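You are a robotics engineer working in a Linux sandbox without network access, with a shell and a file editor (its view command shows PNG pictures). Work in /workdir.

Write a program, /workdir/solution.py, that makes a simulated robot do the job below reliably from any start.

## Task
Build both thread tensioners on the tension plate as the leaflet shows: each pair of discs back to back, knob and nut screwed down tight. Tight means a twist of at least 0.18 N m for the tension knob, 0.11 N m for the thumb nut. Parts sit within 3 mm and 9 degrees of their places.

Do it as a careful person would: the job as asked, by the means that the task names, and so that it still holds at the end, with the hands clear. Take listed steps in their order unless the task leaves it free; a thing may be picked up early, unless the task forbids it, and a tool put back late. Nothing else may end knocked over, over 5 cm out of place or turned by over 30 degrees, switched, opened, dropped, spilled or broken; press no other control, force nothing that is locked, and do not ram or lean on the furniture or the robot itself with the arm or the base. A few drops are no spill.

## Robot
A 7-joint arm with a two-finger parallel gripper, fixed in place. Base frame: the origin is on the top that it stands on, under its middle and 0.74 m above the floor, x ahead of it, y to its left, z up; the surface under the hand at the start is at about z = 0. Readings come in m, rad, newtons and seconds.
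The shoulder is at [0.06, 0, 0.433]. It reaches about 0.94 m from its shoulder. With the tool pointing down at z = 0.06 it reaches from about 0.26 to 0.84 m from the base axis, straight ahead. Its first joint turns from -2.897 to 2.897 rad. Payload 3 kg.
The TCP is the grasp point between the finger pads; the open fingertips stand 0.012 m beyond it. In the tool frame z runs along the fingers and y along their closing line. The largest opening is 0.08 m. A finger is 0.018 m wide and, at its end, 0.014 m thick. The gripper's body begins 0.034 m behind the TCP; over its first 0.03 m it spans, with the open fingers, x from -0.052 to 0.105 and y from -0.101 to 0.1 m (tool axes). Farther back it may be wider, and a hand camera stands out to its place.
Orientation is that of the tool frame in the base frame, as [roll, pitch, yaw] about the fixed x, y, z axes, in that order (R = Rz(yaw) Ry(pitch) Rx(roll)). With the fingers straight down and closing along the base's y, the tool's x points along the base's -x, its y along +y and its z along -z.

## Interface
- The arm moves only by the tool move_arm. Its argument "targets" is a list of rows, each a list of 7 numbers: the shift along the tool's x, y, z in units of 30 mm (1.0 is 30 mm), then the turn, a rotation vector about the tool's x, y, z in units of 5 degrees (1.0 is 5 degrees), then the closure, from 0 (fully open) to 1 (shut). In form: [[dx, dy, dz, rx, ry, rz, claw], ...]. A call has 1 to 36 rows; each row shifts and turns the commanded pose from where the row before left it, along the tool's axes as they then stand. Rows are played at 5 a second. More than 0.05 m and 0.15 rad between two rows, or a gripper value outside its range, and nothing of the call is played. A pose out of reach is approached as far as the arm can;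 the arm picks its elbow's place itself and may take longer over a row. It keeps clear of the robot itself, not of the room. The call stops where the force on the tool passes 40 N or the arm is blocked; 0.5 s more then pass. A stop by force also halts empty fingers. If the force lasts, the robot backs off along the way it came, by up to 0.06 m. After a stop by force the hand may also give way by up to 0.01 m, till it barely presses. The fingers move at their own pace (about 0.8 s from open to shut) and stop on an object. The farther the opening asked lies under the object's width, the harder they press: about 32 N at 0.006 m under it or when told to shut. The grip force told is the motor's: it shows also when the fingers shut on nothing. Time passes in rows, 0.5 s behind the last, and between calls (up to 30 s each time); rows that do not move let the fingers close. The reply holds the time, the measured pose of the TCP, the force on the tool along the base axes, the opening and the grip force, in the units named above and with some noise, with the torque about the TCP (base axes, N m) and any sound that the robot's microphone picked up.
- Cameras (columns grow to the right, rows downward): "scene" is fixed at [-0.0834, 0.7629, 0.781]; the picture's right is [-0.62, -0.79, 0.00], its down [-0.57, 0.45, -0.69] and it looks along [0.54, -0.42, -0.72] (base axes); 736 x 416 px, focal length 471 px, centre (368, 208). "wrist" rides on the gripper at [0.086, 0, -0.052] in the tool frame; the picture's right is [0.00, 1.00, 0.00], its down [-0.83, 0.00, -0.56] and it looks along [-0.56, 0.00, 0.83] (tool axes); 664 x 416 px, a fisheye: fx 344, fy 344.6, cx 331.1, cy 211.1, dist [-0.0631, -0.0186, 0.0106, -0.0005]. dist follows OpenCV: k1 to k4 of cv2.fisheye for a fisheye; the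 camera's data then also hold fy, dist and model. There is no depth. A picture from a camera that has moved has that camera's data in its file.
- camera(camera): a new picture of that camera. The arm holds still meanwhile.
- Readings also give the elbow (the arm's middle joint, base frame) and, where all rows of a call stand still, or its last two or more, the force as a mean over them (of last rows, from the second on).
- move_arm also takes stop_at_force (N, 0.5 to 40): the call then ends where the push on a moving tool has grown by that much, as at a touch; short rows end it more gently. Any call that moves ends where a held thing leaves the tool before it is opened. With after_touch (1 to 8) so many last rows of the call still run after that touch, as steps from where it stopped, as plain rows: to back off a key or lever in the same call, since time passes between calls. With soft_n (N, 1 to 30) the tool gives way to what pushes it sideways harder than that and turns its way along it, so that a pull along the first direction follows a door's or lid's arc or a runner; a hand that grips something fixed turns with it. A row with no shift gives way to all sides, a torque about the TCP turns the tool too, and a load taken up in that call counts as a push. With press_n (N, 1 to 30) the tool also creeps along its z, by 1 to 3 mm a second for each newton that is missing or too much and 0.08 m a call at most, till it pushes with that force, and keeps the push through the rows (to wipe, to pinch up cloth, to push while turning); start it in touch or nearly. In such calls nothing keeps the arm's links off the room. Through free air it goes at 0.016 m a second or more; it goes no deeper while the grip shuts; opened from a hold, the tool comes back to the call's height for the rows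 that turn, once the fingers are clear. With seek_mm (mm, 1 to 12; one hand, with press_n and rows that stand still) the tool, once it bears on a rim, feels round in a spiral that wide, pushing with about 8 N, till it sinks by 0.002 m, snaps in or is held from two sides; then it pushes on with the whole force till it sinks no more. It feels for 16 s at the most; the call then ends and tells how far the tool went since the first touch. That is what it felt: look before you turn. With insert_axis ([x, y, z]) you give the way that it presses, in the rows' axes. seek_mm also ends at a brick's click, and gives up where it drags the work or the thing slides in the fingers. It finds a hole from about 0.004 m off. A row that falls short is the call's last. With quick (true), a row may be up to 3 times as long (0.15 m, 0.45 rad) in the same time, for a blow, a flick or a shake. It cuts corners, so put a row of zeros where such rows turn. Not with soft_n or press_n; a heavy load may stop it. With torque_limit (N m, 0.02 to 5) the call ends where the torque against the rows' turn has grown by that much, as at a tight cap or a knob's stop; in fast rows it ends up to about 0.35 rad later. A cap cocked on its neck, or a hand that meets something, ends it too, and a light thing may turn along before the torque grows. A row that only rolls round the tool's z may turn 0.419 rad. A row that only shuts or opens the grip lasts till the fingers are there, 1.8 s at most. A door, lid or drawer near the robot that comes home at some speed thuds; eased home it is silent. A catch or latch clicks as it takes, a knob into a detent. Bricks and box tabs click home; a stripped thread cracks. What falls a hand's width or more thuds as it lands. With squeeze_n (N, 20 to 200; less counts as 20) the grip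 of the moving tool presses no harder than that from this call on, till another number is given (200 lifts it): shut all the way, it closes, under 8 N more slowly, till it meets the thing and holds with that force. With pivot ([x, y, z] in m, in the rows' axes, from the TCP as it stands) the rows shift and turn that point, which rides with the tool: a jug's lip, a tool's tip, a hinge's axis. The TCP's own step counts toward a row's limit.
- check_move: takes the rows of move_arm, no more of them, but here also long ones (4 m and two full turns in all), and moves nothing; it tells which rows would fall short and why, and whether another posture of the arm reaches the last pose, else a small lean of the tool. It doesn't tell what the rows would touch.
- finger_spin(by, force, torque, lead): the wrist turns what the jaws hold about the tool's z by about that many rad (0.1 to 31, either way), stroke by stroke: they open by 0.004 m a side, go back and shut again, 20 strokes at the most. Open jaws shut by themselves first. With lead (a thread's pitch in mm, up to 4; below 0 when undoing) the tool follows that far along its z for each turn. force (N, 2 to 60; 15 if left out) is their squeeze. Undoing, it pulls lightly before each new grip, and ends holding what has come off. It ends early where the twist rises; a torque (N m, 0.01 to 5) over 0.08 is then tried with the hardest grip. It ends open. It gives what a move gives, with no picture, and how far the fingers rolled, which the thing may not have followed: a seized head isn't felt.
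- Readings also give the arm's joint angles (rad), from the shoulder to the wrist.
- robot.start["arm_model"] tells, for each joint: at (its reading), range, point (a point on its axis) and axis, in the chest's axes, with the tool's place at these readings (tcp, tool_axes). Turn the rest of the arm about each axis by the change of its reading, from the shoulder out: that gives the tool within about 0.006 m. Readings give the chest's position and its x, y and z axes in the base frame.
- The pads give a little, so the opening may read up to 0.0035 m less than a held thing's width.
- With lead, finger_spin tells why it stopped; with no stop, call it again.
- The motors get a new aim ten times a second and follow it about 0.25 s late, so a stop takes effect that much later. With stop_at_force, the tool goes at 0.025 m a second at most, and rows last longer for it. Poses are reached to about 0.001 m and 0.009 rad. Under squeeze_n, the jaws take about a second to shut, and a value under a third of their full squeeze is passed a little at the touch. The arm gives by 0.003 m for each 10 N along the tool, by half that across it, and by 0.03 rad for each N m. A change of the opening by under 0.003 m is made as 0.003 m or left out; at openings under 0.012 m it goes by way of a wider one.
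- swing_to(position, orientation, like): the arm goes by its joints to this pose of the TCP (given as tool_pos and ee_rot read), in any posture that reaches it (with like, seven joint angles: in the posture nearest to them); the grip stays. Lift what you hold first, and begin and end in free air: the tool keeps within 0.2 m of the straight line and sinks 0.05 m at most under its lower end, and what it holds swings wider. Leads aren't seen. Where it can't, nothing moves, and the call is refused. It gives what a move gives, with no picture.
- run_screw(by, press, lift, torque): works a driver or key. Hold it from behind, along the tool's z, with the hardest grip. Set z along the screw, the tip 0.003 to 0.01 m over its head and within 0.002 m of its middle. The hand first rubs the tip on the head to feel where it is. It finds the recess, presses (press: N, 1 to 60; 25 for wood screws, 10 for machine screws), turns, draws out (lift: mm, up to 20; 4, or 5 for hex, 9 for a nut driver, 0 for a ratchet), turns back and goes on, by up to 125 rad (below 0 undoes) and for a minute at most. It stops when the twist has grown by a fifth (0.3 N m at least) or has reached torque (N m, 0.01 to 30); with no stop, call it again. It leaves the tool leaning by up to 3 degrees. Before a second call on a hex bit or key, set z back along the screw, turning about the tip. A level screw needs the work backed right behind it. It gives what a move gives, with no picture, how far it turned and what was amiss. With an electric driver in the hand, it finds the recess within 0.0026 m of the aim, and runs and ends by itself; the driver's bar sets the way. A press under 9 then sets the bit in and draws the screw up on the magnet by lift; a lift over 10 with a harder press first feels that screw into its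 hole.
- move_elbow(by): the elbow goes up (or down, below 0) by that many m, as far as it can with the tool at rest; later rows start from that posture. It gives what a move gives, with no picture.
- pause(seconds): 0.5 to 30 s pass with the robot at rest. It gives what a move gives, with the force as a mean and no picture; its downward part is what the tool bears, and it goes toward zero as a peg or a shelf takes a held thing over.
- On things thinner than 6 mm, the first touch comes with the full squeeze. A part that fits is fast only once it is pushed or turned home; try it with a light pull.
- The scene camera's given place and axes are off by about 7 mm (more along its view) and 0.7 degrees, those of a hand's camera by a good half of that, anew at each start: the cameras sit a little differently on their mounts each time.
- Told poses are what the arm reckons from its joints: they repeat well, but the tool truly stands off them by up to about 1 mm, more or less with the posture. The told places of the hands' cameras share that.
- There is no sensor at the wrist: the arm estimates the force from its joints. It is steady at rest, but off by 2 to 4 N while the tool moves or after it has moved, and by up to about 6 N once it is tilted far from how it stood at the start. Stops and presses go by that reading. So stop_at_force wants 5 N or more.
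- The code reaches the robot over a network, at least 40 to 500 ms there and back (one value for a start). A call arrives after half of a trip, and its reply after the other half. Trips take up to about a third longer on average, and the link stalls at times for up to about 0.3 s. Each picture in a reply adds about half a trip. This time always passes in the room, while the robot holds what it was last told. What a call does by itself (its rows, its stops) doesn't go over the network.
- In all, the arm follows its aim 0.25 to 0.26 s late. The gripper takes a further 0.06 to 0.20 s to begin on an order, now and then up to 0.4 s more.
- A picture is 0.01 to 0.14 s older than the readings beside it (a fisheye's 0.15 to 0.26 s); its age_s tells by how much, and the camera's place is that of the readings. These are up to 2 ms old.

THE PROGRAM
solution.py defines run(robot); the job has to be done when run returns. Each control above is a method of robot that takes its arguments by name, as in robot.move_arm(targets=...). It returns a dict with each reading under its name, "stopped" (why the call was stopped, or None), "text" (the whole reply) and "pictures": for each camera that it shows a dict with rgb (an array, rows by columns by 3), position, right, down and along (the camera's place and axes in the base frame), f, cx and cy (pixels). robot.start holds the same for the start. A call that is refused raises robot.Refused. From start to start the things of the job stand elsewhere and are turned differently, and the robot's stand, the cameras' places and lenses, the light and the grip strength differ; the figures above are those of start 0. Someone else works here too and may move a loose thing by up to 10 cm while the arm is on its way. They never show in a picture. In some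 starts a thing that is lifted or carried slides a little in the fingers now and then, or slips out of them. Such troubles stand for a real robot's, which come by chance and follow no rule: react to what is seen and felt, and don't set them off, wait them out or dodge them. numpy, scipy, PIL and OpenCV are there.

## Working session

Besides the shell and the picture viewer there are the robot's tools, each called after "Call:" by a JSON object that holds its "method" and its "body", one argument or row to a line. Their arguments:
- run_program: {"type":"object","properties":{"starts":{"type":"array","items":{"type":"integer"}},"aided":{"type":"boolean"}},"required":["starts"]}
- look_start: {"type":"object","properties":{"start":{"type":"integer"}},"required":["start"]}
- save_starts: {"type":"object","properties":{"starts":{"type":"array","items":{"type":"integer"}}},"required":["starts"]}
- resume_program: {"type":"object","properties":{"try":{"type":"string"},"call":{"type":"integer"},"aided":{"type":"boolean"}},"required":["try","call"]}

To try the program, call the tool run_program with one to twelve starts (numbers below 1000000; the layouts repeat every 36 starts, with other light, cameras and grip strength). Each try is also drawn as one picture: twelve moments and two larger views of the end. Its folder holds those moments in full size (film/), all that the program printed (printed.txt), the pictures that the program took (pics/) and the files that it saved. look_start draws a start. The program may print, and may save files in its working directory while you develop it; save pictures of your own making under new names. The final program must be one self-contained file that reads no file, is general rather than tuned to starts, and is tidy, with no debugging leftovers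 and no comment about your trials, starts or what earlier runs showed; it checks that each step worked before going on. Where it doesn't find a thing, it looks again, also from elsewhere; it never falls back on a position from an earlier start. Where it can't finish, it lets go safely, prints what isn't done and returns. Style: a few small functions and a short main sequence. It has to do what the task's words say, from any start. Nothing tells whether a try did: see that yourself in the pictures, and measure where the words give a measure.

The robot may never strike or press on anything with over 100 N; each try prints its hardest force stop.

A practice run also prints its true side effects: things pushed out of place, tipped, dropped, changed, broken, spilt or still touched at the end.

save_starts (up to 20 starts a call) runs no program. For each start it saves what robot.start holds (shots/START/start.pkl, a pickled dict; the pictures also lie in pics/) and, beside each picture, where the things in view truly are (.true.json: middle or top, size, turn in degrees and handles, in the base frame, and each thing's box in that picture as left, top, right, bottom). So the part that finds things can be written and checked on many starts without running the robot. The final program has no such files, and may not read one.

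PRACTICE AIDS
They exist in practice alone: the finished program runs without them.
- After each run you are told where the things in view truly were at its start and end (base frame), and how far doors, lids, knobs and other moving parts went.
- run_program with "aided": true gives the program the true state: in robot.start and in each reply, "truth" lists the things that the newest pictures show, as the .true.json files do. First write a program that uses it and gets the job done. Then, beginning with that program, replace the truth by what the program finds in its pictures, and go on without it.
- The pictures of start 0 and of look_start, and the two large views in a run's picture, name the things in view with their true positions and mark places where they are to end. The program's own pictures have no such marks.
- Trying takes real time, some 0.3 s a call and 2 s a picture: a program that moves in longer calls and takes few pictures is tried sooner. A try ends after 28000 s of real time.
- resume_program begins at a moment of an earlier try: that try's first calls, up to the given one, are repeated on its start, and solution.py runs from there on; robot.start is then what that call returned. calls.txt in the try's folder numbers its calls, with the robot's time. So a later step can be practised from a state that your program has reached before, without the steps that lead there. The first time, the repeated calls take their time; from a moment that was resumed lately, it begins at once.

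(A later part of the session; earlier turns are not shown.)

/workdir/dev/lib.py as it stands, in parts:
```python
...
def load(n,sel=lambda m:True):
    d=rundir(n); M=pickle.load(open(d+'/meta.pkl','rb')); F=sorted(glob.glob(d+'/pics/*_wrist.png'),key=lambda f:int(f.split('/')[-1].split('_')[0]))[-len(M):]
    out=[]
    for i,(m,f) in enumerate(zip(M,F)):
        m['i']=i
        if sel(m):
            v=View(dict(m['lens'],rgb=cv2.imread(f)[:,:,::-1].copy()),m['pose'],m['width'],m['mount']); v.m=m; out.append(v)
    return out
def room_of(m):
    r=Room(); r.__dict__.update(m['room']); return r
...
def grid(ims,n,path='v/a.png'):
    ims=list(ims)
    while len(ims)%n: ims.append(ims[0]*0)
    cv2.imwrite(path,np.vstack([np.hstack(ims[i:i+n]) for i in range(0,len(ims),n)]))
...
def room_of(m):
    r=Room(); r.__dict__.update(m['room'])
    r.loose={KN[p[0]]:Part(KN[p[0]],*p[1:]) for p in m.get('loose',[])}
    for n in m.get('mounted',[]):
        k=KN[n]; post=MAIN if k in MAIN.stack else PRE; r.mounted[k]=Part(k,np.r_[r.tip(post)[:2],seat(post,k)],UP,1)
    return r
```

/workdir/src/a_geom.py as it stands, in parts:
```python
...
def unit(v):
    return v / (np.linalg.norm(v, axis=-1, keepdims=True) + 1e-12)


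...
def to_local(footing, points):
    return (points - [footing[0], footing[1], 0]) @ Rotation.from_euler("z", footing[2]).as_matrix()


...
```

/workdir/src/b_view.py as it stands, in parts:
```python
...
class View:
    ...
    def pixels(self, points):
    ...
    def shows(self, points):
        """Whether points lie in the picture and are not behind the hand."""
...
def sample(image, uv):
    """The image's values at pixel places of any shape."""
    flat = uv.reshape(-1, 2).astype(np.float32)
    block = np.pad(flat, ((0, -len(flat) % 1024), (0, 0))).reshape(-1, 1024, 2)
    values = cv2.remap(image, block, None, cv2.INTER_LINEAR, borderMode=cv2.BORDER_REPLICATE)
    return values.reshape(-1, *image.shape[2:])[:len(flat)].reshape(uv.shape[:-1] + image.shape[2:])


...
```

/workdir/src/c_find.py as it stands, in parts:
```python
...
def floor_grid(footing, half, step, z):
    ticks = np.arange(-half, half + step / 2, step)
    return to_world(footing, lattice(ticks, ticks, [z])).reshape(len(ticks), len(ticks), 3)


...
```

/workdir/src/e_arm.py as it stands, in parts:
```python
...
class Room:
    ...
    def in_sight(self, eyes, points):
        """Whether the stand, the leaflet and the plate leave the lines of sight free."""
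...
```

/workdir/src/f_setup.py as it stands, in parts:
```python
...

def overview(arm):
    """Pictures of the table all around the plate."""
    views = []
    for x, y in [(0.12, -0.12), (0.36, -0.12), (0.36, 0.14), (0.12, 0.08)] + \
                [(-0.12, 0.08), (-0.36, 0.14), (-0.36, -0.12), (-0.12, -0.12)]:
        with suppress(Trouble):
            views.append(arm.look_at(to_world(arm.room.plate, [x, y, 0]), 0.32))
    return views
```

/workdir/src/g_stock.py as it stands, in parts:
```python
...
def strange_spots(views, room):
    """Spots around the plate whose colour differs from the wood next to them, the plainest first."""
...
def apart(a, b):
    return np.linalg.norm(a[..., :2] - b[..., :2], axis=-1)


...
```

Call:
{"method": "run_program", "body": {
  "starts": [2,3,9,10],
  "aided": true
}}

```text
start 2: the program ran to its end; ended at 1989 s after 1188 calls; force stops 0; side effects: none; picture: runs/016_start2/film.png
truly, at the start (base frame, m): felt washer middle [0.372, -0.058, 0.021], turned -138.0 degrees; large tension disc middle [0.475, 0.034, 0.017], turned -138.0 degrees; large tension disc middle [0.693, 0.302, 0.021], turned -145.0 degrees; pressure collar middle [0.377, 0.04, 0.023], turned -138.0 degrees; large coil spring middle [0.697, 0.515, 0.008], turned -108.0 degrees; scale ring middle [0.446, -0.055, 0.006], turned -98.0 degrees; small tension disc middle [0.789, 0.285, 0.017], turned -145.0 degrees; small tension disc middle [0.428, 0.086, 0.021], turned -138.0 degrees; small coil spring middle [0.544, 0.402, 0.012], turned 140.0 degrees; tension knob middle [0.315, 0.129, 0.011], turned -39.0 degrees; thumb nut middle [0.433, 0.362, 0.009], turned 58.0 degrees; leaflet middle [0.649, -0.075, 0.133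], turned -129.0 degrees; peg board middle [0.4, 0.014, 0.012], turned -138.0 degrees
truly, at the end (base frame, m): scale ring middle [0.513, 0.181, 0.08], turned -83.0 degrees; small tension disc middle [0.569, 0.237, 0.039], turned -145.0 degrees; small tension disc middle [0.569, 0.237, 0.045], turned -153.0 degrees; small coil spring middle [0.569, 0.237, 0.056], turned 109.0 degrees; tension knob middle [0.513, 0.18, 0.097], turned -49.0 degrees; thumb nut middle [0.569, 0.237, 0.077], turned -84.0 degrees; peg board middle [0.769, 0.314, 0.012], turned -145.0 degrees; peg board middle [0.4, 0.014, 0.012], turned -138.0 degrees; leaflet middle [0.649, -0.075, 0.133], turned -129.0 degrees
  95    142 POSTURE OFF 95 [-0.03  0.    0.1  -0.01  0.27 -0.   -0.21] [ 0.11  0.48  0.    2.84  0.   -0.18  1.42]
 224    362 REFUSED swing_to it found no way there; nothing moved [ 0.15 -0.92 -0.57  2.96 -0.48  1.67  0.03]
 363    542 POSTURE OFF 363 [ 0.03  0.   -0.07 -0.   -0.18 -0.01  0.14] [ 0.13  0.52  0.    2.82 -0.   -0.2  -0.4 ]
 699   1041 REFUSED swing_to it found no way there; nothing moved [ 0.58  0.45  0.25  2.78 -2.19  0.14 -0.93]
 719   1076 TROUBLE the thumb nut is not to be seen
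 750   1126 REFUSED swing_to it found no way there; nothing moved [ 2.3   0.14 -0.26  2.97 -0.26  0.63 -0.08]
 878   1340 TROUBLE the thumb nut is not to be seen
 965   1480 POSTURE OFF 965 [ 0.03 -0.   -0.08 -0.   -0.18  0.01  0.14] [ 1.86  0.39 -0.    2.92 -0.   -0.17 -1.02]
1002   1547 POSTURE OFF 1002 [-0.07  0.01  0.1  -0.04 -0.17  0.    0.21] [ 1.76  0.24 -0.64  2.87 -2.09 -0.16 -2.26]
1011   1562 TROUBLE the thumb nut is not to be seen
cpu 382 wall 2451 sim 1988.4 calls 1185 pics 307

start 3: the program ran to its end; ended at 3303 s after 1630 calls; force stops 0; side effects: none; picture: runs/016_start3/film.png
truly, at the start (base frame, m): felt washer middle [0.332, -0.166, 0.021], turned -133.0 degrees; large tension disc middle [0.425, -0.064, 0.017], turned -133.0 degrees; large tension disc middle [0.599, 0.282, 0.021], turned -101.0 degrees; pressure collar middle [0.327, -0.067, 0.023], turned -133.0 degrees; large coil spring middle [0.469, 0.248, 0.008], turned 114.0 degrees; scale ring middle [0.231, -0.206, 0.006], turned 77.0 degrees; small tension disc middle [0.681, 0.336, 0.017], turned -101.0 degrees; small tension disc middle [0.374, -0.017, 0.021], turned -133.0 degrees; small coil spring middle [0.692, 0.172, 0.012], turned 146.0 degrees; tension knob middle [0.341, 0.159, 0.011], turned -146.0 degrees; thumb nut middle [0.788, 0.256, 0.009], turned -1.0 degrees
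truly, at the end (base frame, m): large tension disc middle [0.477, 0.074, 0.05], turned -131.0 degrees; scale ring middle [0.477, 0.075, 0.08], turned 78.0 degrees; small tension disc middle [0.534, 0.131, 0.045], turned -73.0 degrees; small coil spring middle [0.533, 0.131, 0.056], turned 101.0 degrees; tension knob middle [0.477, 0.074, 0.097], turned 162.0 degrees; thumb nut middle [0.788, 0.256, 0.009], turned -1.0 degrees; peg board middle [0.353, -0.091, 0.012], turned -133.0 degrees
  28     46 POSTURE OFF 28 [ 0.23  0.   -0.24  0.   -0.01  0.    0.01] [-0.83 -0.03  0.28  2.75 -0.01  1.02 -0.02]
  52     92 POSTURE OFF 52 [ 0.05  0.   -0.11 -0.01 -0.27  0.    0.21] [-0.52  0.48 -0.    2.86 -0.   -0.2  -1.57]
  85    160 REFUSED swing_to it found no way there; nothing moved [ 0.3   0.53 -0.06  2.87  0.85  0.41 -0.39]
 176    340 REFUSED swing_to it found no way there; nothing moved [ 0.33  0.26  0.04  2.9  -2.59  0.02  0.08]
 454    805 REFUSED swing_to it found no way there; nothing moved [ 0.99  0.26 -0.04  2.9   2.59  0.02  1.76]
 550   1025 TROUBLE the scale ring is not to be seen
 558   1037 POSTURE OFF 558 [ 0.17  0.   -0.17 -0.   -0.01  0.    0.  ] [-0.83 -0.03  0.28  2.75 -0.01  1.02 -0.02]
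 652   1229 REFUSED swing_to it found no way there; nothing moved [ 0.36  0.26  0.04  2.89 -2.58  0.02  0.09]
 712   1366 POSTURE OFF 712 [ 0.02  0.   -0.05 -0.   -0.16 -0.    0.15] [ 0.31  0.71 -0.02  2.36  0.01 -0.23 -3.11]
 891   1727 TROUBLE the hand cannot get there
 899   1736 POSTURE OFF 899 [ 0.2  -0.   -0.2   0.   -0.01  0.    0.  ] [-0.83 -0.03  0.28  2.75 -0.01  1.02 -0.02]
1091   2147 TROUBLE the hand cannot get there
1105   2166 POSTURE OFF 1105 [-0.18 -0.    0.18  0.   -0.01 -0.01  0.  ] [-0.26  0.05  0.17  2.57 -0.26  0.78 -0.41]
1232   2432 REFUSED swing_to it found no way there; nothing moved [ 0.48  0.45  0.28  2.79 -2.2   0.15 -0.74]
1254   2495 TROUBLE the hand cannot get there
1262   2504 POSTURE OFF 1262 [ 0.17 -0.   -0.17  0.   -0.   -0.    0.  ] [-0.83 -0.03  0.28  2.75 -0.01  1.02 -0.02]
1336   2652 REFUSED swing_to it found no way there; nothing moved [ 0.99  0.26 -0.04  2.9   2.59  0.02  1.76]
1448   2911 TROUBLE the hand cannot get there
1457   2925 POSTURE OFF 1457 [ 0.19  0.   -0.2   0.   -0.01 -0.    0.  ] [-0.83 -0.03  0.28  2.75 -0.01  1.02 -0.02]
1620   3297 TROUBLE the hand cannot get there
Not done: thumb nut
cpu 588 wall 3536 sim 3302.2 calls 1624 pics 442

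start 9: the program ran to its end; ended at 4533 s after 2397 calls; force stops 1, the hardest at 43 N; side effects: none; picture: runs/016_start9/film.png
truly, at the start (base frame, m): felt washer middle [0.264, -0.102, 0.021], turned -134.0 degrees; large tension disc middle [0.359, -0.002, 0.017], turned -134.0 degrees; large tension disc middle [0.566, 0.284, 0.021], turned -135.0 degrees; pressure collar middle [0.261, -0.004, 0.023], turned -134.0 degrees; large coil spring middle [0.474, 0.33, 0.008], turned 3.0 degrees; scale ring middle [0.326, 0.185, 0.006], turned -90.0 degrees; small tension disc middle [0.665, 0.283, 0.017], turned -135.0 degrees; small tension disc middle [0.309, 0.046, 0.021], turned -134.0 degrees; small coil spring middle [0.578, 0.215, 0.012], turned 131.0 degrees; tension knob middle [0.409, -0.093, 0.011], turned 156.0 degrees; thumb nut middle [0.805, 0.374, 0.009], turned -1.0 degrees
truly, at the end (base frame, m): large tension disc middle [0.441, 0.109, 0.044], turned -104.0 degrees; large tension disc middle [0.442, 0.11, 0.05], turned -165.0 degrees; pressure collar middle [0.442, 0.109, 0.054], turned -133.0 degrees; large coil spring middle [0.442, 0.109, 0.066], turned 10.0 degrees; scale ring middle [0.326, 0.185, 0.006], turned -90.0 degrees; small tension disc middle [0.499, 0.166, 0.039], turned -105.0 degrees; small tension disc middle [0.498, 0.166, 0.045], turned -163.0 degrees; small coil spring middle [0.499, 0.166, 0.056], turned 85.0 degrees; tension knob middle [0.409, -0.093, 0.011], turned 156.0 degrees; thumb nut middle [0.805, 0.374, 0.009], turned -1.0 degrees; peg board middle [0.64, 0.308, 0.012], turned -135.0 degrees
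    0.  ] [-0.12 -0.03  0.1   2.67 -0.    0.8  -0.01]
1176   2100 POSTURE OFF 1176 [ 0.03  0.   -0.07 -0.   -0.19 -0.    0.14] [ 1.57  0.34 -0.    2.93 -0.   -0.13 -1.57]
1205   2155 POSTURE OFF 1205 [ 0.01 -0.   -0.06 -0.01 -0.24  0.01  0.19] [ 0.23  0.48  0.    2.79  0.   -0.13 -0.03]
1208   2159 POSTURE OFF 1208 [ 0.02  0.   -0.08 -0.01 -0.27  0.01  0.21] [ 0.17  0.48  0.    2.81  0.   -0.15 -0.1 ]
1211   2165 POSTURE OFF 1211 [-0.05  0.01  0.15 -0.02  0.46  0.   -0.36] [ 0.14  0.48  0.    2.82  0.   -0.16  1.45]
1259   2268 TROUBLE the scale ring is not to be seen
1343   2426 POSTURE OFF 1343 [-0.02  0.    0.07 -0.    0.21 -0.   -0.17] [ 0.19  0.48  0.    2.83  0.   -0.16 -1.38]
1467   2690 TROUBLE the scale ring is not to be seen
Not done: scale ring
1537   2784 POSTURE OFF 1537 [ 0.01  0.01 -0.07 -0.04 -0.36  0.    0.33] [ 0.12  0.81  0.18  2.22 -0.29 -0.19 -3.41]
1547   2800 POSTURE OFF 1547 [ 0.04  0.01 -0.07  0.   -0.15 -0.01  0.13] [ 0.78  0.46 -0.33  2.64  0.1  -0.25 -2.74]
1548   2803 POSTURE OFF 1548 [ 0.05  0.01 -0.09  0.   -0.17 -0.    0.16] [ 0.73  0.54 -0.27  2.61  0.11 -0.3  -2.74]
1647   2991 POSTURE OFF 1647 [-0.03  0.01  0.09 -0.01  0.25  0.   -0.19] [ 1.64  0.34 -0.    2.93 -0.   -0.13  1.64]
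1674   3041 POSTURE OFF 1674 [ 0.02  0.   -0.08 -0.01 -0.25 -0.    0.2 ] [ 0.22  0.48  0.    2.79  0.   -0.13 -0.04]
1677   3045 POSTURE OFF 1677 [ 0.03  0.   -0.09 -0.01 -0.27 -0.    0.22] [ 0.17  0.48  0.    2.81  0.   -0.15 -0.1 ]
1680   3053 POSTURE OFF 1680 [-0.05  0.01  0.15 -0.02  0.44 -0.01 -0.36] [ 0.14  0.48  0.    2.82  0.   -0.16  1.45]
1701   3097 TROUBLE the thumb nut is not to be seen
1834   3367 POSTURE OFF 1834 [ 0.02  0.   -0.06 -0.   -0.18  0.01  0.15] [ 0.7   0.59 -0.38  2.61  0.15 -0.21 -2.36]
1858   3418 POSTURE OFF 1858 [ 0.01  0.01 -0.01 -0.03  0.01 -0.03  0.21] [ 0.26  0.46 -0.    2.62  0.    0.06 -1.57]
1880   3465 TROUBLE the thumb nut is not to be seen
1954   3607 POSTURE OFF 1954 [ 0.03  0.   -0.07 -0.   -0.19 -0.    0.14] [ 0.18  0.48  0.    2.85  0.   -0.18 -2.7 ]
2047   3808 TROUBLE the thumb nut is not to be seen
2133   3988 POSTURE OFF 2133 [-0.05  0.01  0.13 -0.01  0.33 -0.   -0.27] [ 0.12  0.52  0.    2.81  0.   -0.19  1.69]
2239   4224 TROUBLE the thumb nut is not to be seen
2312   4355 POSTURE OFF 2312 [ 0.03  0.   -0.08 -0.01 -0.25  0.    0.2 ] [ 0.18  0.48  0.    2.81  0.   -0.15 -0.6 ]
2393   4527 TROUBLE the thumb nut is not to be seen
Not done: thumb nut
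cpu 1069 wall 4916 sim 4532.7 calls 2397 pics 671

start 10: the program ran to its end; ended at 1822 s after 1174 calls; force stops 0; side effects: none; picture: runs/016_start10/film.png
truly, at the start (base frame, m): felt washer middle [0.305, -0.148, 0.021], turned -135.0 degrees; large tension disc middle [0.402, -0.05, 0.017], turned -135.0 degrees; large tension disc middle [0.61, 0.253, 0.021], turned -145.0 degrees; pressure collar middle [0.304, -0.049, 0.023], turned -135.0 degrees; large coil spring middle [0.466, 0.248, 0.008], turned 0.0 degrees; scale ring middle [0.315, -0.244, 0.006], turned 17.0 degrees; small tension disc middle [0.707, 0.236, 0.017], turned -145.0 degrees; small tension disc middle [0.353, -0.001, 0.021], turned -135.0 degrees; small coil spring middle [0.733, 0.251, 0.014], turned 133.0 degrees; tension knob middle [0.282, 0.098, 0.011], turned 90.0 degrees; thumb nut middle [0.555, 0.451, 0.009], turned 34.0 degrees; leaflet middle [0.714, -0.064, 0.133], turned -125.0 degrees; peg board middle [0.329, -0.074, 0.012], turned -135.0 degrees
truly, at the end (base frame, m): large tension disc middle [0.477, 0.074, 0.044], turned -105.0 degrees; large tension disc middle [0.477, 0.074, 0.05], turned -175.0 degrees; pressure collar middle [0.477, 0.074, 0.054], turned -90.0 degrees; large coil spring middle [0.477, 0.074, 0.066], turned -30.0 degrees; scale ring middle [0.478, 0.074, 0.08], turned 62.0 degrees; small tension disc middle [0.533, 0.131, 0.039], turned -101.0 degrees; small tension disc middle [0.533, 0.131, 0.045], turned -90.0 degrees; small coil spring middle [0.733, 0.251, 0.014], turned 133.0 degrees; thumb nut middle [0.555, 0.451, 0.009], turned 34.0 degrees; peg board middle [0.687, 0.264, 0.012], turned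 -145.0 degrees; leaflet middle [0.714, -0.064, 0.133], turned -125.0 degrees
  28     36 POSTURE OFF 28 [ 0.2  0.  -0.2 -0.  -0.   0.   0. ] [-0.86 -0.03  0.31  2.75 -0.01  1.02 -0.02]
 451    657 TROUBLE the scale ring is not between the fingers
 460    667 POSTURE OFF 460 [ 0.21  0.   -0.21 -0.   -0.01 -0.    0.  ] [-0.86 -0.03  0.31  2.75 -0.01  1.02 -0.02]
 687   1048 TROUBLE the scale ring is not to be seen
 695   1057 POSTURE OFF 695 [ 0.22  0.   -0.22  0.   -0.01 -0.    0.01] [-0.86 -0.03  0.31  2.75 -0.01  1.02 -0.02]
 718   1088 REFUSED swing_to it found no way there; nothing moved [ 0.3   0.53 -0.07  2.87  0.85  0.42 -0.39]
 877   1349 POSTURE OFF 877 [-0.02  0.   -0.02 -0.   -0.15  0.    0.12] [ 0.17  0.47  0.    2.73  0.   -0.05 -2.71]
 981   1559 POSTURE OFF 981 [-0.15 -0.    0.15  0.    0.01 -0.   -0.  ] [ 0.3  -0.04 -0.03  2.38  0.    0.81 -1.3 ]
 999   1578 TROUBLE the hand cannot get there
1007   1586 POSTURE OFF 1007 [ 0.15  0.   -0.15 -0.   -0.01  0.    0.01] [-0.86 -0.03  0.31  2.75 -0.01  1.02 -0.02]
1013   1594 POSTURE OFF 1013 [-0.17  0.    0.17 -0.   -0.01 -0.    0.01] [-0.26  0.05  0.17  2.57 -0.26  0.79 -0.41]
1041   1637 TROUBLE the hand cannot get there
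1049   1645 POSTURE OFF 1049 [ 0.22 -0.   -0.23  0.   -0.01 -0.    0.01] [-0.86 -0.03  0.31  2.75 -0.01  1.02 -0.02]
1083   1698 TROUBLE the hand cannot get there
1091   1706 POSTURE OFF 1091 [ 0.21  0.   -0.21 -0.   -0.    0.    0.  ] [-0.86 -0.03  0.31  2.75 -0.01  1.02 -0.02]
1126   1759 TROUBLE the hand cannot get there
1134   1768 POSTURE OFF 1134 [ 0.21  0.   -0.21 -0.   -0.   -0.    0.  ] [-0.86 -0.03  0.31  2.75 -0.01  1.02 -0.02]
1169   1818 TROUBLE the hand cannot get there
Not done: small spring
cpu 369 wall 2226 sim 1821.5 calls 1173 pics 315
```

```bash
cd /workdir; grep -v "POSTURE" runs/016_start2/log.txt | cut -c1-190 | awk '/inspect/{n++; if(n>34) next} {print}' | head -150
```

```text
  53     73 inspect [0.368, -0.058, 0.012] felt washer 0.82 tilt 0 [15, 16] ('felt washer', [0.5, -0.4, -0.5], 0)
  60     84 inspect [0.426, 0.091, 0.012] upper small disc 0.77 tilt 0 [17, 18] ('small tension disc', [0.9, -0.1, -0.0], 0)
  68    100 inspect [0.795, 0.281, 0.012] lower small disc 0.8 tilt 0 [19, 20] ('small tension disc', [0.4, 0.1, 0.1], 180)
  75    113 inspect [0.468, 0.037, 0.012] lower large disc 0.85 tilt 0 [21, 22] ('large tension disc', [0.6, -0.6, 0.1], 180)
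  82    123 inspect [0.702, 0.295, 0.012] upper large disc 0.86 tilt 0 [23, 24] ('large tension disc', [0.4, 0.9, 0.1], 0)
  90    135 inspect [0.094, 0.087, 0.012] small spring 0.25 tilt 0 [25, 26] ('tension knob', [-210.7, -52.5, 1.0], 0)
  97    147 inspect [0.376, 0.041, 0.012] pressure collar 0.84 tilt 0 [27, 28] ('pressure collar', [0.3, 0.1, 0.0], 0)
  97    147 inspect [0.104, 0.08, 0.012] large spring 0.27 tilt 91 [25, 26] ('tension knob', [-199.2, -52.4, -4.0], 0)
 109    162 inspect [0.121, 0.063, 0.012] large spring 0.25 tilt 95 [29, 30, 31, 32] ('tension knob', [-206.4, -77.5, -4.0], 0)
 115    172 inspect [0.113, 0.073, 0.012] large spring 0.26 tilt 94 [29, 30, 33, 34] ('tension knob', [-206.5, -37.8, -4.0], 0)
 121    182 inspect [0.128, 0.053, 0.012] large spring 0.25 tilt 94 [29, 30, 35, 36] ('tension knob', [-206.5, -96.3, -4.0], 0)
 128    192 inspect [0.075, 0.131, 0.012] small spring 0.23 tilt 0 [37, 38] ('tension knob', [-233.8, -7.7, 1.0], 0)
 134    200 inspect [0.133, 0.042, 0.012] small spring 0.13 tilt 98 [39, 40] ('tension knob', [-200.8, -85.9, -5.5], 0)
 150    229 inspect [0.457, 0.119, 0.012] small spring 0.37 tilt 90 [41, 42, 43, 44] ('small tension disc', [27.7, 37.6, -15.5], 0)
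 157    240 inspect [0.112, -0.073, 0.012] large spring 0.21 tilt 0 [45, 46] ('felt washer', [-262.2, -29.4, -13.5], 0)
 164    248 inspect [0.129, -0.05, 0.012] scale ring 0.22 tilt 28 [47, 48] ('felt washer', [-251.5, 17.6, -6.1], 0)
 171    257 inspect [0.119, 0.084, 0.012] large spring 0.27 tilt 94 [49, 50] ('tension knob', [-201.5, -27.7, -4.0], 0)
 178    267 inspect [0.126, 0.074, 0.012] small spring 0.25 tilt 94 [29, 30, 51, 52] ('tension knob', [-211.8, -47.1, -5.5], 0)
 178    267 inspect [0.133, 0.064, 0.012] large spring 0.23 tilt 101 [29, 30] ('tension knob', [-192.0, -51.0, -4.0], 0)
 184    279 inspect [0.12, -0.064, 0.012] large spring 0.12 tilt 91 [45, 46, 53, 54] ('felt washer', [-230.3, 7.7, -14.0], 0)
 184    279 inspect [0.135, -0.039, 0.012] scale ring 0.21 tilt 28 [47, 48] ('felt washer', [-251.9, 17.6, -7.0], 0)
 184    279 inspect [0.106, -0.084, 0.012] small spring 0.22 tilt 0 [45, 46] ('felt washer', [-262.5, -31.3, -9.0], 0)
 184    279 inspect [0.074, 0.143, 0.012] small spring 0.23 tilt 0 [37, 38] ('tension knob', [-247.2, 19.4, 1.0], 0)
 196    304 inspect [0.074, 0.2, 0.012] thumb nut 0.17 tilt 0 [55, 56, 57, 58] ('tension knob', [-255.3, 61.2, -2.0], 0)
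 203    317 inspect [0.32, 0.135, 0.012] tension knob 0.61 tilt 0 [59, 60] ('tension knob', [0.8, 0.7, -0.0], 0)
 210    334 inspect [0.697, 0.516, 0.012] large spring 0.65 tilt 0 [61, 62] ('large coil spring', [-0.1, -0.2, -0.4], 0)
 217    344 inspect [0.139, -0.026, 0.012] scale ring 0.23 tilt 29 [63, 64] ('tension knob', [-191.8, -153.2, 13.1], 0)
 223    354 inspect [0.018, 0.279, 0.012] scale ring 0.052 tilt 6 [65, 66] ('tension knob', [-301.8, 133.9, 9.3], 0)
 223    354 inspect [0.139, 0.027, 0.012] thumb nut 0.0941 tilt 0 [39, 40] ('tension knob', [-193.9, -101.5, -2.0], 0)
 223    354 inspect [0.116, 0.098, 0.012] small spring 0.28 tilt 94 [49, 50] ('tension knob', [-206.3, -18.8, -5.5], 0)
 224    362 REFUSED swing_to it found no way there; nothing moved [ 0.15 -0.92 -0.57  2.96 -0.48  1.67  0.03]
 231    376 inspect [0.447, 0.129, 0.012] small spring 0.38 tilt 90 [41, 42, 67, 68] ('small tension disc', [27.8, 37.5, -15.5], 0)
 238    389 inspect [0.545, 0.402, 0.012] small spring 0.63 tilt 0 [69, 70] ('small coil spring', [1.0, 0.1, 0.0], 0)
 238    389 inspect [0.136, -0.06, 0.012] scale ring 0.19 tilt 28 [47, 48] ('felt washer', [-249.3, -2.1, -2.1], 0)
 245    400 inspect [0.437, -0.048, 0.012] scale ring 0.78 tilt 0 [71, 72] ('scale ring', [-0.2, -0.7, 0.1], 0)
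 271    448 again felt washer [-0.34  0.21  0.  ] 0.77 0.82
 279    456 hold [ 0.17 -0.    5.71] [ 0.  0. -1.] 0.0194 40.2 [ 0.37 -0.06  0.03 -1.83  0.    0.  ]
 282    459    true in hand felt washer [ 0.02  0.35 -0.61] 0 pic 80
 287    464    true in hand felt washer [ 0.33 -0.62  0.1 ] 0 pic 81
 293    470 poke [0. 0. 0.] False [ 0.56 -0.24 -7.19] [2.1, -0.6, -0.7] 0.0194
 294    472 down False [ -0.14   0.26 -37.09] -0.0005 [0.0, 0.0, 0.4]
 296    473    true in hand felt washer [0.17 0.23 0.19] 0 pic 82
 306    482 again lower large disc [ 0.21 -0.42  0.  ] 0.84 0.85
 312    489 hold [-0.17  0.    7.51] [-0. -0. -1.] 0.0348 39.5 [ 0.48  0.03  0.02 -1.31  0.    0.  ]
 315    492    true in hand large tension disc [ 0.41 -0.02 -0.21] 180 pic 85
 320    496    true in hand large tension disc [0.61 0.13 0.39] 179 pic 86
 322    499 poke [0. 0. 0.] False [-0.37  0.03 -6.79] [1.8, -1.0, 0.0] 0.0348
 323    501 down False [ -0.27   0.33 -33.09] 0.0005 [0.4, -0.3, 0.2]
 325    502    true in hand large tension disc [ 0.76 -0.29  0.59] 179 pic 87
 335    512 again upper large disc [ 0.53 -0.08  0.  ] 0.88 0.86
 340    519 hold [ 0.22 -0.    5.54] [-0.  0. -1.] 0.0343 40.2 [ 0.69  0.3   0.03  0.26 -0.    0.  ]
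 343    522    true in hand large tension disc [1.19 0.25 0.66] 0 pic 90
 347    525    true in hand large tension disc [ 0.95 -0.02 -0.54] 0 pic 91
 353    531 poke [0. 0. 0.] False [ 0.6   0.22 -6.62] [0.0, -2.7, -0.3] 0.0345
 354    533 down False [  0.4    0.42 -37.82] -0.0002 [1.4, -2.6, -0.9]
 356    534    true in hand large tension disc [ 1.46 -0.4  -0.14] 0 pic 92
 366    545 again pressure collar [-0.08 -0.03  0.  ] 0.82 0.84
 370    550 hold [ 0.14 -0.    5.67] [-0. -0. -1.] 0.0199 40.1 [ 0.38  0.04  0.03  0.52 -0.    0.  ]
 373    553    true in hand pressure collar [ 0.48  0.35 -0.47] 0 pic 95
 378    558    true in hand pressure collar [0.57 0.48 0.53] 0 pic 96
 382    563 poke [0. 0. 0.] False [ 0.46  0.44 -6.35] [0.7, -1.6, 0.2] 0.0199
 383    565 down False [ -0.84  -0.36 -32.15] -0.0006 [1.3, -2.0, 0.1]
 385    566    true in hand pressure collar [ 0.5  -0.05 -0.27] 0 pic 97
 394    576 again large spring [1.8  1.42 0.  ] 0.65 0.65
 402    585 hold [-0.23 -0.    8.27] [-0.34 -0.   -0.94] 0.0134 40.2 [ 0.69  0.51  0.02  0.78 -0.35  0.  ]
 405    588    true in hand large coil spring [0.03 0.3  0.21] 1 pic 100
 410    594    true in hand large coil spring [ 0.17  0.78 -0.06] 1 pic 101
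 416    600 poke [0. 0. 0.] False [-0.67 -0.32 -6.48] [-1.1, -1.3, -0.5] 0.0134
 417    602 down False [ -0.07   0.18 -27.18] 0.0004 [0.3, -0.7, -1.9]
 419    603    true in hand large coil spring [-0.26  0.3  -0.01] 0 pic 102
 429    613 again scale ring [0.61 0.14 0.  ] 0.69 0.78
 432    618 hold [0.12 0.   8.94] [ 0. -0. -1.] 0.033 39.5 [ 0.45 -0.06  0.01 -0.79  0.    0.  ]
 435    621    true in hand scale ring [ 0.24 -0.2   0.96] 0 pic 105
 440    625    true in hand scale ring [0.95 0.08 0.66] 0 pic 106
 446    631 poke [0. 0. 0.] False [ 0.07 -0.89 -7.12] [1.1, -2.1, 0.1] 0.033
 447    632 down False [ -0.03   0.61 -14.12] 0.0005 [-0.5, -1.1, -0.4]
 449    633    true in hand scale ring [ 0.04 -0.09  0.36] 0 pic 107
 459    643 again tension knob [-0.62 -0.21  0.  ] 0.68 0.61
 465    650 hold [-0.23 -0.    6.15] [-0.  0. -1.] 0.0287 40.3 [ 0.32  0.13  0.02 -0.   -0.    0.  ]
 468    654    true in hand tension knob [ 0.74 -0.43 -1.05] 1 pic 110
 472    656    true in hand tension knob [ 1.43  0.24 -0.36] 1 pic 111
 478    663   stopped move_arm stopped in row 7: the force on the tool changed by as much as was asked; the commanded pose now lies on the row's line, as far along as the tool got
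 478    663 set True [ 0.23  0.1  -2.03] [1.8, -0.9, -1.0]
 479    727 spin None [ 0.03  0.2  -5.23] 0.0003 , -0.26] | moment: [0.2, -0.06, -0.05] | width: 0.0451 | grasp_force: 0.0 | joint angles: [0.855, 0.572, -0.375, 2.339, 0.705, 0.337, 2.063] 
 480    751   stopped finger_spin the twist at the wrist rose to the torque asked for
 480    751 spin the twist at the wrist rose to the torque asked for [ 0.03 -0.   -5.23] 0.0003 rce: 0.0 | joint angles: [0.185, 0.525, 0.148, 2.381, -0.229, 0.243, -0.319] | elbow: [0.283, 
 489    761 again lower small disc [1.08 0.53 0.  ] 0.65 0.8
 494    767 hold [0.2  0.   7.48] [-0.17  0.   -0.99] 0.0247 40.3 [ 0.79  0.28  0.02  0.26 -0.17  0.  ]
 497    770    true in hand small tension disc [-0.1   0.32 -0.4 ] 180 pic 114
 502    775    true in hand small tension disc [-0.37  0.16 -0.45] 180 pic 115
 508    781 poke [0. 0. 0.] False [-0.58  0.13 -7.29] [1.1, 0.4, -0.6] 0.0247
 509    783 down False [ -0.38   0.23 -31.89] -0.0003 [0.6, -1.5, 1.6]
 511    784    true in hand small tension disc [ 0.35 -0.07 -0.27] 180 pic 116
 521    795 again upper small disc [ 0.1  -0.02  0.  ] 0.67 0.77
 529    803 hold [-1.    0.    6.39] [ 0. -0. -1.] 0.0248 40.0 [ 0.43  0.09  0.03  0.26 -0.    0.  ]
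 532    806    true in hand small tension disc [ 0.7   0.35 -0.39] 1 pic 119
 537    811    true in hand small tension disc [ 0.4   0.5  -0.39] 1 pic 120
 542    816 poke [0. 0. 0.] False [-0.25 -0.04 -6.87] [-0.5, -0.4, -1.2] 0.0248
 543    818 down False [ -0.05  -0.14 -25.37] 0.0002 [-0.2, 1.1, -0.7]
 545    819    true in hand small tension disc [0.6  0.2  0.41] 1 pic 121
 555    829 again small spring [0.26 0.38 0.  ] 0.64 0.63
 563    837 hold [ 0.16 -0.    6.3 ] [ 0. -0. -1.] 0.0105 39.7 [ 0.54  0.4   0.02  0.52 -0.    0.  ]
 566    840    true in hand small coil spring [ 0.3 -0.2 -0.1] 0 pic 124
 570    843    true in hand small coil spring [ 0.97  0.1  -0.1 ] 0 pic 125
 573    846 poke [0. 0. 0.] False [ 0.22  0.16 -7.58] [-1.2, -0.6, 0.3] 0.0105
 574    848 down False [  0.12   0.16 -26.88] 0.0007 [2.1, -2.0, 1.0]
 576    849    true in hand small coil spring [ 0.76 -0.   -0.2 ] 0 pic 126
 699   1041 REFUSED swing_to it found no way there; nothing moved [ 0.58  0.45  0.25  2.78 -2.19  0.14 -0.93]
 719   1076 TROUBLE the thumb nut is not to be seen
 750   1126 REFUSED swing_to it found no way there; nothing moved [ 2.3   0.14 -0.26  2.97 -0.26  0.63 -0.08]
 878   1340 TROUBLE the thumb nut is not to be seen
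1011   1562 TROUBLE the thumb nut is not to be seen
1161   1821 again thumb nut [-0.32 -0.02  0.  ] 0.45 0.55
1165   1826 hold [-0.26 -0.    6.05] [ 0.  0. -1.] 0.0231 40.4 [ 0.43  0.36  0.02 -0.79  0.    0.  ]
1168   1830    true in hand thumb nut [-0.37 -0.51  0.15] 0 pic 304
1172   1832    true in hand thumb nut [-0.58 -0.16  0.05] 0 pic 305
1178   1838   stopped move_arm stopped in row 5: the force on the tool changed by as much as was asked; the commanded pose now lies on the row's line, as far along as the tool got
1178   1838 set True [ 0.09 -0.07 -0.63] [1.1, 0.4, 3.4]
1179   1899 spin None [-0.11 -0.17 -3.03] 0.0036  0.4, 0.81] | moment: [0.2, 0.25, -0.02] | width: 0.0376 | grasp_force: 0.1 | joint angles: [0.798, 0.717, -0.311, 2.086, 0.532, 0.407, 2.002
1180   1960 spin None [-0.01 -0.17 -6.53] 0.0001 .26, 0.41] | moment: [0.27, -0.05, -0.05] | width: 0.0377 | grasp_force: 0.1 | joint angles: [0.831, 0.735, -0.342, 2.073, 0.581, 0.426, 1.97
1181   1984   stopped finger_spin the twist at the wrist rose to the torque asked for
1181   1984 spin the twist at the wrist rose to the torque asked for [-0.21 -0.47 -6.53] 0.0001 orce: 0.1 | joint angles: [0.269, 0.691, 0.138, 2.105, -0.258, 0.351, -0.206] | elbow: [0.3121
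```

```bash
cd /workdir && cat > dev/t9.py <<'E'
from lib import *
import warnings; warnings.simplefilter('ignore')
ims=[]
for r in sys.argv[1:]:
    V=load(r,lambda m:'overview' in m['stack'] and m['i']<16); room=room_of(V[0].m)
    g=floor_grid(room.plate, 0.6, 0.002, 0.012)[:, 90:-90]
    L=[]
    for v in V:
        seen=v.shows(g)&room.in_sight(v.place,g)&(unit(v.place-g)[...,2]>.6)
        L.append(np.where(seen[...,None],sample(v.rgb,v.pixels(g)),np.nan))
    im=np.nan_to_num(np.nanmedian(L,0)).clip(0,255).astype(np.uint8).transpose(1,0,2)[::-1,:,::-1].copy()
    sp=strange_spots(V,room); n=0
    while len(sp) and n<30:
        x,y,_=to_local(room.plate,sp[0]); c=(int((x+.6)/.002),int((.42-y)/.002)); cv2.circle(im,c,2,(0,255,0),-1); cv2.putText(im,str(n),(c[0]+5,c[1]-3),0,.4,(255,255,0),1)
        sp=sp[apart(sp,sp[0])>.035]; n+=1
    ims.append(im)
grid(ims,2 if len(ims)<5 else 3)
E
python3 dev/t9.py 16:2 16:3 16:9 16:10; for s in 3 9 10; do echo == $s; grep -v "POSTURE\|inspect\|true in\|again\|down False\|poke .0. 0. 0.. False" runs/016_start$s/log.txt | cut -c1-150 | head -40; done
```

```text
== 3
  85    160 REFUSED swing_to it found no way there; nothing moved [ 0.3   0.53 -0.06  2.87  0.85  0.41 -0.39]
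 176    340 REFUSED swing_to it found no way there; nothing moved [ 0.33  0.26  0.04  2.9  -2.59  0.02  0.08]
 229    449 hold [-0.13  0.    5.42] [ 0.  0. -1.] 0.0192 41.3 [ 0.33 -0.17  0.03  0.78 -0.    0.  ]
 261    496 hold [0.   0.   7.89] [ 0.01 -0.   -1.  ] 0.0347 41.1 [ 0.42 -0.06  0.02  0.78 -0.    0.  ]
 295    545 hold [ 0.42 -0.    5.53] [ 0. -0. -1.] 0.0348 41.7 [ 0.6   0.28  0.03  0.78 -0.    0.  ]
 329    594 hold [0.54 0.   6.69] [-0.  0. -1.] 0.0199 41.2 [ 0.33 -0.07  0.03 -0.   -0.    0.  ]
 359    638 hold [-0.01 -0.    7.2 ] [-0.  0. -1.] 0.0134 41.2 [ 0.47  0.25  0.02  0.78 -0.    0.  ]
 454    805 REFUSED swing_to it found no way there; nothing moved [ 0.99  0.26 -0.04  2.9   2.59  0.02  1.76]
 550   1025 TROUBLE the scale ring is not to be seen
 652   1229 REFUSED swing_to it found no way there; nothing moved [ 0.36  0.26  0.04  2.89 -2.58  0.02  0.09]
 743   1425 hold [-1.04 -0.    9.  ] [ 0. -0. -1.] 0.0326 40.8 [ 0.23 -0.21  0.01  0.26 -0.    0.  ]
 777   1473 hold [-0.45 -0.    6.17] [-0.  0. -1.] 0.0288 40.9 [ 0.34  0.16  0.02  0.78 -0.    0.  ]
 790   1491   stopped move_arm stopped in row 6: the force on the tool changed by as much as was asked; the commanded pose now lies on the row's line,
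 790   1491 set True [ 0.22  0.   -1.35] [-1.4, -2.2, 2.5]
 791   1556 spin None [ 0.52  0.1  -5.45] -0.0009 0.92, 0.82] | moment: [0.16, -0.19, -0.06] | width: 0.0451 | grasp_force: 0.2 | joint angles: [0.719
 792   1580   stopped finger_spin the twist at the wrist rose to the torque asked for
 792   1580 spin the twist at the wrist rose to the torque asked for [ 0.22  0.   -5.75] -0.0012 _force: 0.1 | joint angles: [0.042, 0.443, 0.075, 2.5
 809   1605 hold [ 0.04 -0.    6.98] [ 0.  0. -1.] 0.0249 41.4 [ 0.68  0.34  0.02  0.78 -0.    0.  ]
 844   1657 hold [-0.32  0.    6.05] [-0. -0. -1.] 0.0249 41.1 [ 0.37 -0.02  0.03  0.78 -0.    0.  ]
 871   1698 hold [-0.28 -0.    5.86] [ 0.  0. -1.] 0.0104 40.6 [ 0.69  0.17  0.02  0.78 -0.    0.  ]
 891   1727 TROUBLE the hand cannot get there
1091   2147 TROUBLE the hand cannot get there
1232   2432 REFUSED swing_to it found no way there; nothing moved [ 0.48  0.45  0.28  2.79 -2.2   0.15 -0.74]
1254   2495 TROUBLE the hand cannot get there
1336   2652 REFUSED swing_to it found no way there; nothing moved [ 0.99  0.26 -0.04  2.9   2.59  0.02  1.76]
1448   2911 TROUBLE the hand cannot get there
1620   3297 TROUBLE the hand cannot get there
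== 9
 264    459 hold [ 0.14 -0.    5.92] [ 0.17  0.   -0.99] 0.0194 41.4 [ 0.27 -0.1   0.03 -0.52  0.17  0.  ]
 299    502 hold [-0.05 -0.    8.16] [ 0.  0. -1.] 0.0338 41.3 [ 0.36 -0.    0.02  0.52 -0.    0.  ]
 332    542 hold [0.73 0.   5.62] [ 0.  0. -1.] 0.0348 40.9 [ 0.57  0.28  0.03  0.79 -0.    0.  ]
 364    582 hold [-0.49 -0.    6.41] [ 0.17 -0.   -0.99] 0.0194 41.4 [ 0.26 -0.    0.03  0.26  0.17  0.  ]
 387    612 TROUBLE the large spring is no longer where it was
 561    932 hold [-0.52  0.    7.58] [ 0. -0. -1.] 0.0134 40.6 [ 0.56  0.37  0.02  1.31 -0.   -0.  ]
 733   1243 TROUBLE the hand cannot get there
 921   1623 TROUBLE the hand cannot get there
1080   1916 TROUBLE the scale ring is not to be seen
1259   2268 TROUBLE the scale ring is not to be seen
1467   2690 TROUBLE the scale ring is not to be seen
1480   2712 hold [-0.15 -0.    7.72] [ 0.  0. -1.] 0.0248 41.0 [ 0.66  0.28  0.02  0.79 -0.    0.  ]
1513   2753 hold [ 0.28 -0.    6.59] [-0.  0. -1.] 0.0248 41.1 [ 0.31  0.05  0.03  0.79 -0.    0.  ]
1543   2797 hold [ 0.14 -0.    7.72] [ 0.34 -0.   -0.94] 0.0104 41.0 [ 0.58  0.21  0.02 -2.35  0.35  0.  ]
1701   3097 TROUBLE the thumb nut is not to be seen
1858   3425   stopped swing_to the force on the tool passed its limit at 43 N (the readings are from after the stop); the commanded pose is now the me
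1880   3465 TROUBLE the thumb nut is not to be seen
2047   3808 TROUBLE the thumb nut is not to be seen
2239   4224 TROUBLE the thumb nut is not to be seen
2393   4527 TROUBLE the thumb nut is not to be seen
== 10
 303    496 hold [0.13 0.   5.56] [ 0. -0. -1.] 0.0196 39.8 [ 0.3  -0.15  0.03  0.   -0.    0.  ]
 338    534 hold [-0.52 -0.    7.87] [ 0.  0. -1.] 0.0347 40.4 [ 0.4  -0.05  0.02  0.26 -0.    0.  ]
 363    562 hold [ 0.26 -0.    5.63] [ 0. -0. -1.] 0.0345 39.5 [ 0.61  0.25  0.03  0.79 -0.   -0.  ]
 392    593 hold [-0.02  0.    6.1 ] [ 0.17 -0.   -0.99] 0.02 40.3 [ 0.3  -0.05  0.03 -0.26  0.17  0.  ]
 420    623 hold [0.   0.   7.38] [-0.  0. -1.] 0.0133 40.0 [ 0.47  0.25  0.02  0.79 -0.   -0.  ]
 451    657 hold [-2.83  0.    9.13] [-0.33 -0.   -0.94] 0.0 21.7 [ 0.47  0.04  0.04 -2.14  0.07  0.  ]
 451    657 TROUBLE the scale ring is not between the fingers
 687   1048 TROUBLE the scale ring is not to be seen
 718   1088 REFUSED swing_to it found no way there; nothing moved [ 0.3   0.53 -0.07  2.87  0.85  0.42 -0.39]
 898   1382 hold [-0.32 -0.    9.31] [ 0.  0. -1.] 0.0327 39.4 [ 0.31 -0.24  0.01 -0.52 -0.    0.  ]
 923   1411 hold [0.01 0.   5.7 ] [ 0.  0. -1.] 0.029 40.1 [ 0.28  0.1   0.02 -2.35  0.    0.  ]
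 937   1427   stopped move_arm stopped in row 7: the force on the tool changed by as much as was asked; the commanded pose now lies on the row's line,
 937   1427 set True [ 0.02  0.06 -1.1 ] [-1.3, 1.3, -0.2]
 938   1510   stopped finger_spin the twist at the wrist rose to the torque asked for
 938   1510 spin the twist at the wrist rose to the torque asked for [ 0.22 -0.24 -4.1 ] 0.0007 .2 | joint angles: [-0.045, 0.443, 0.136, 2.576, -0.38
 950   1524 hold [-0.02  0.    7.11] [ 0. -0. -1.] 0.0246 40.1 [ 0.71  0.24  0.02  0.79 -0.   -0.  ]
 977   1556 hold [ 0.15 -0.    5.42] [-0. -0. -1.] 0.0248 39.9 [ 0.35 -0.    0.03  0.79 -0.   -0.  ]
 999   1578 TROUBLE the hand cannot get there
1041   1637 TROUBLE the hand cannot get there
1083   1698 TROUBLE the hand cannot get there
1126   1759 TROUBLE the hand cannot get there
1169   1818 TROUBLE the hand cannot get there
```

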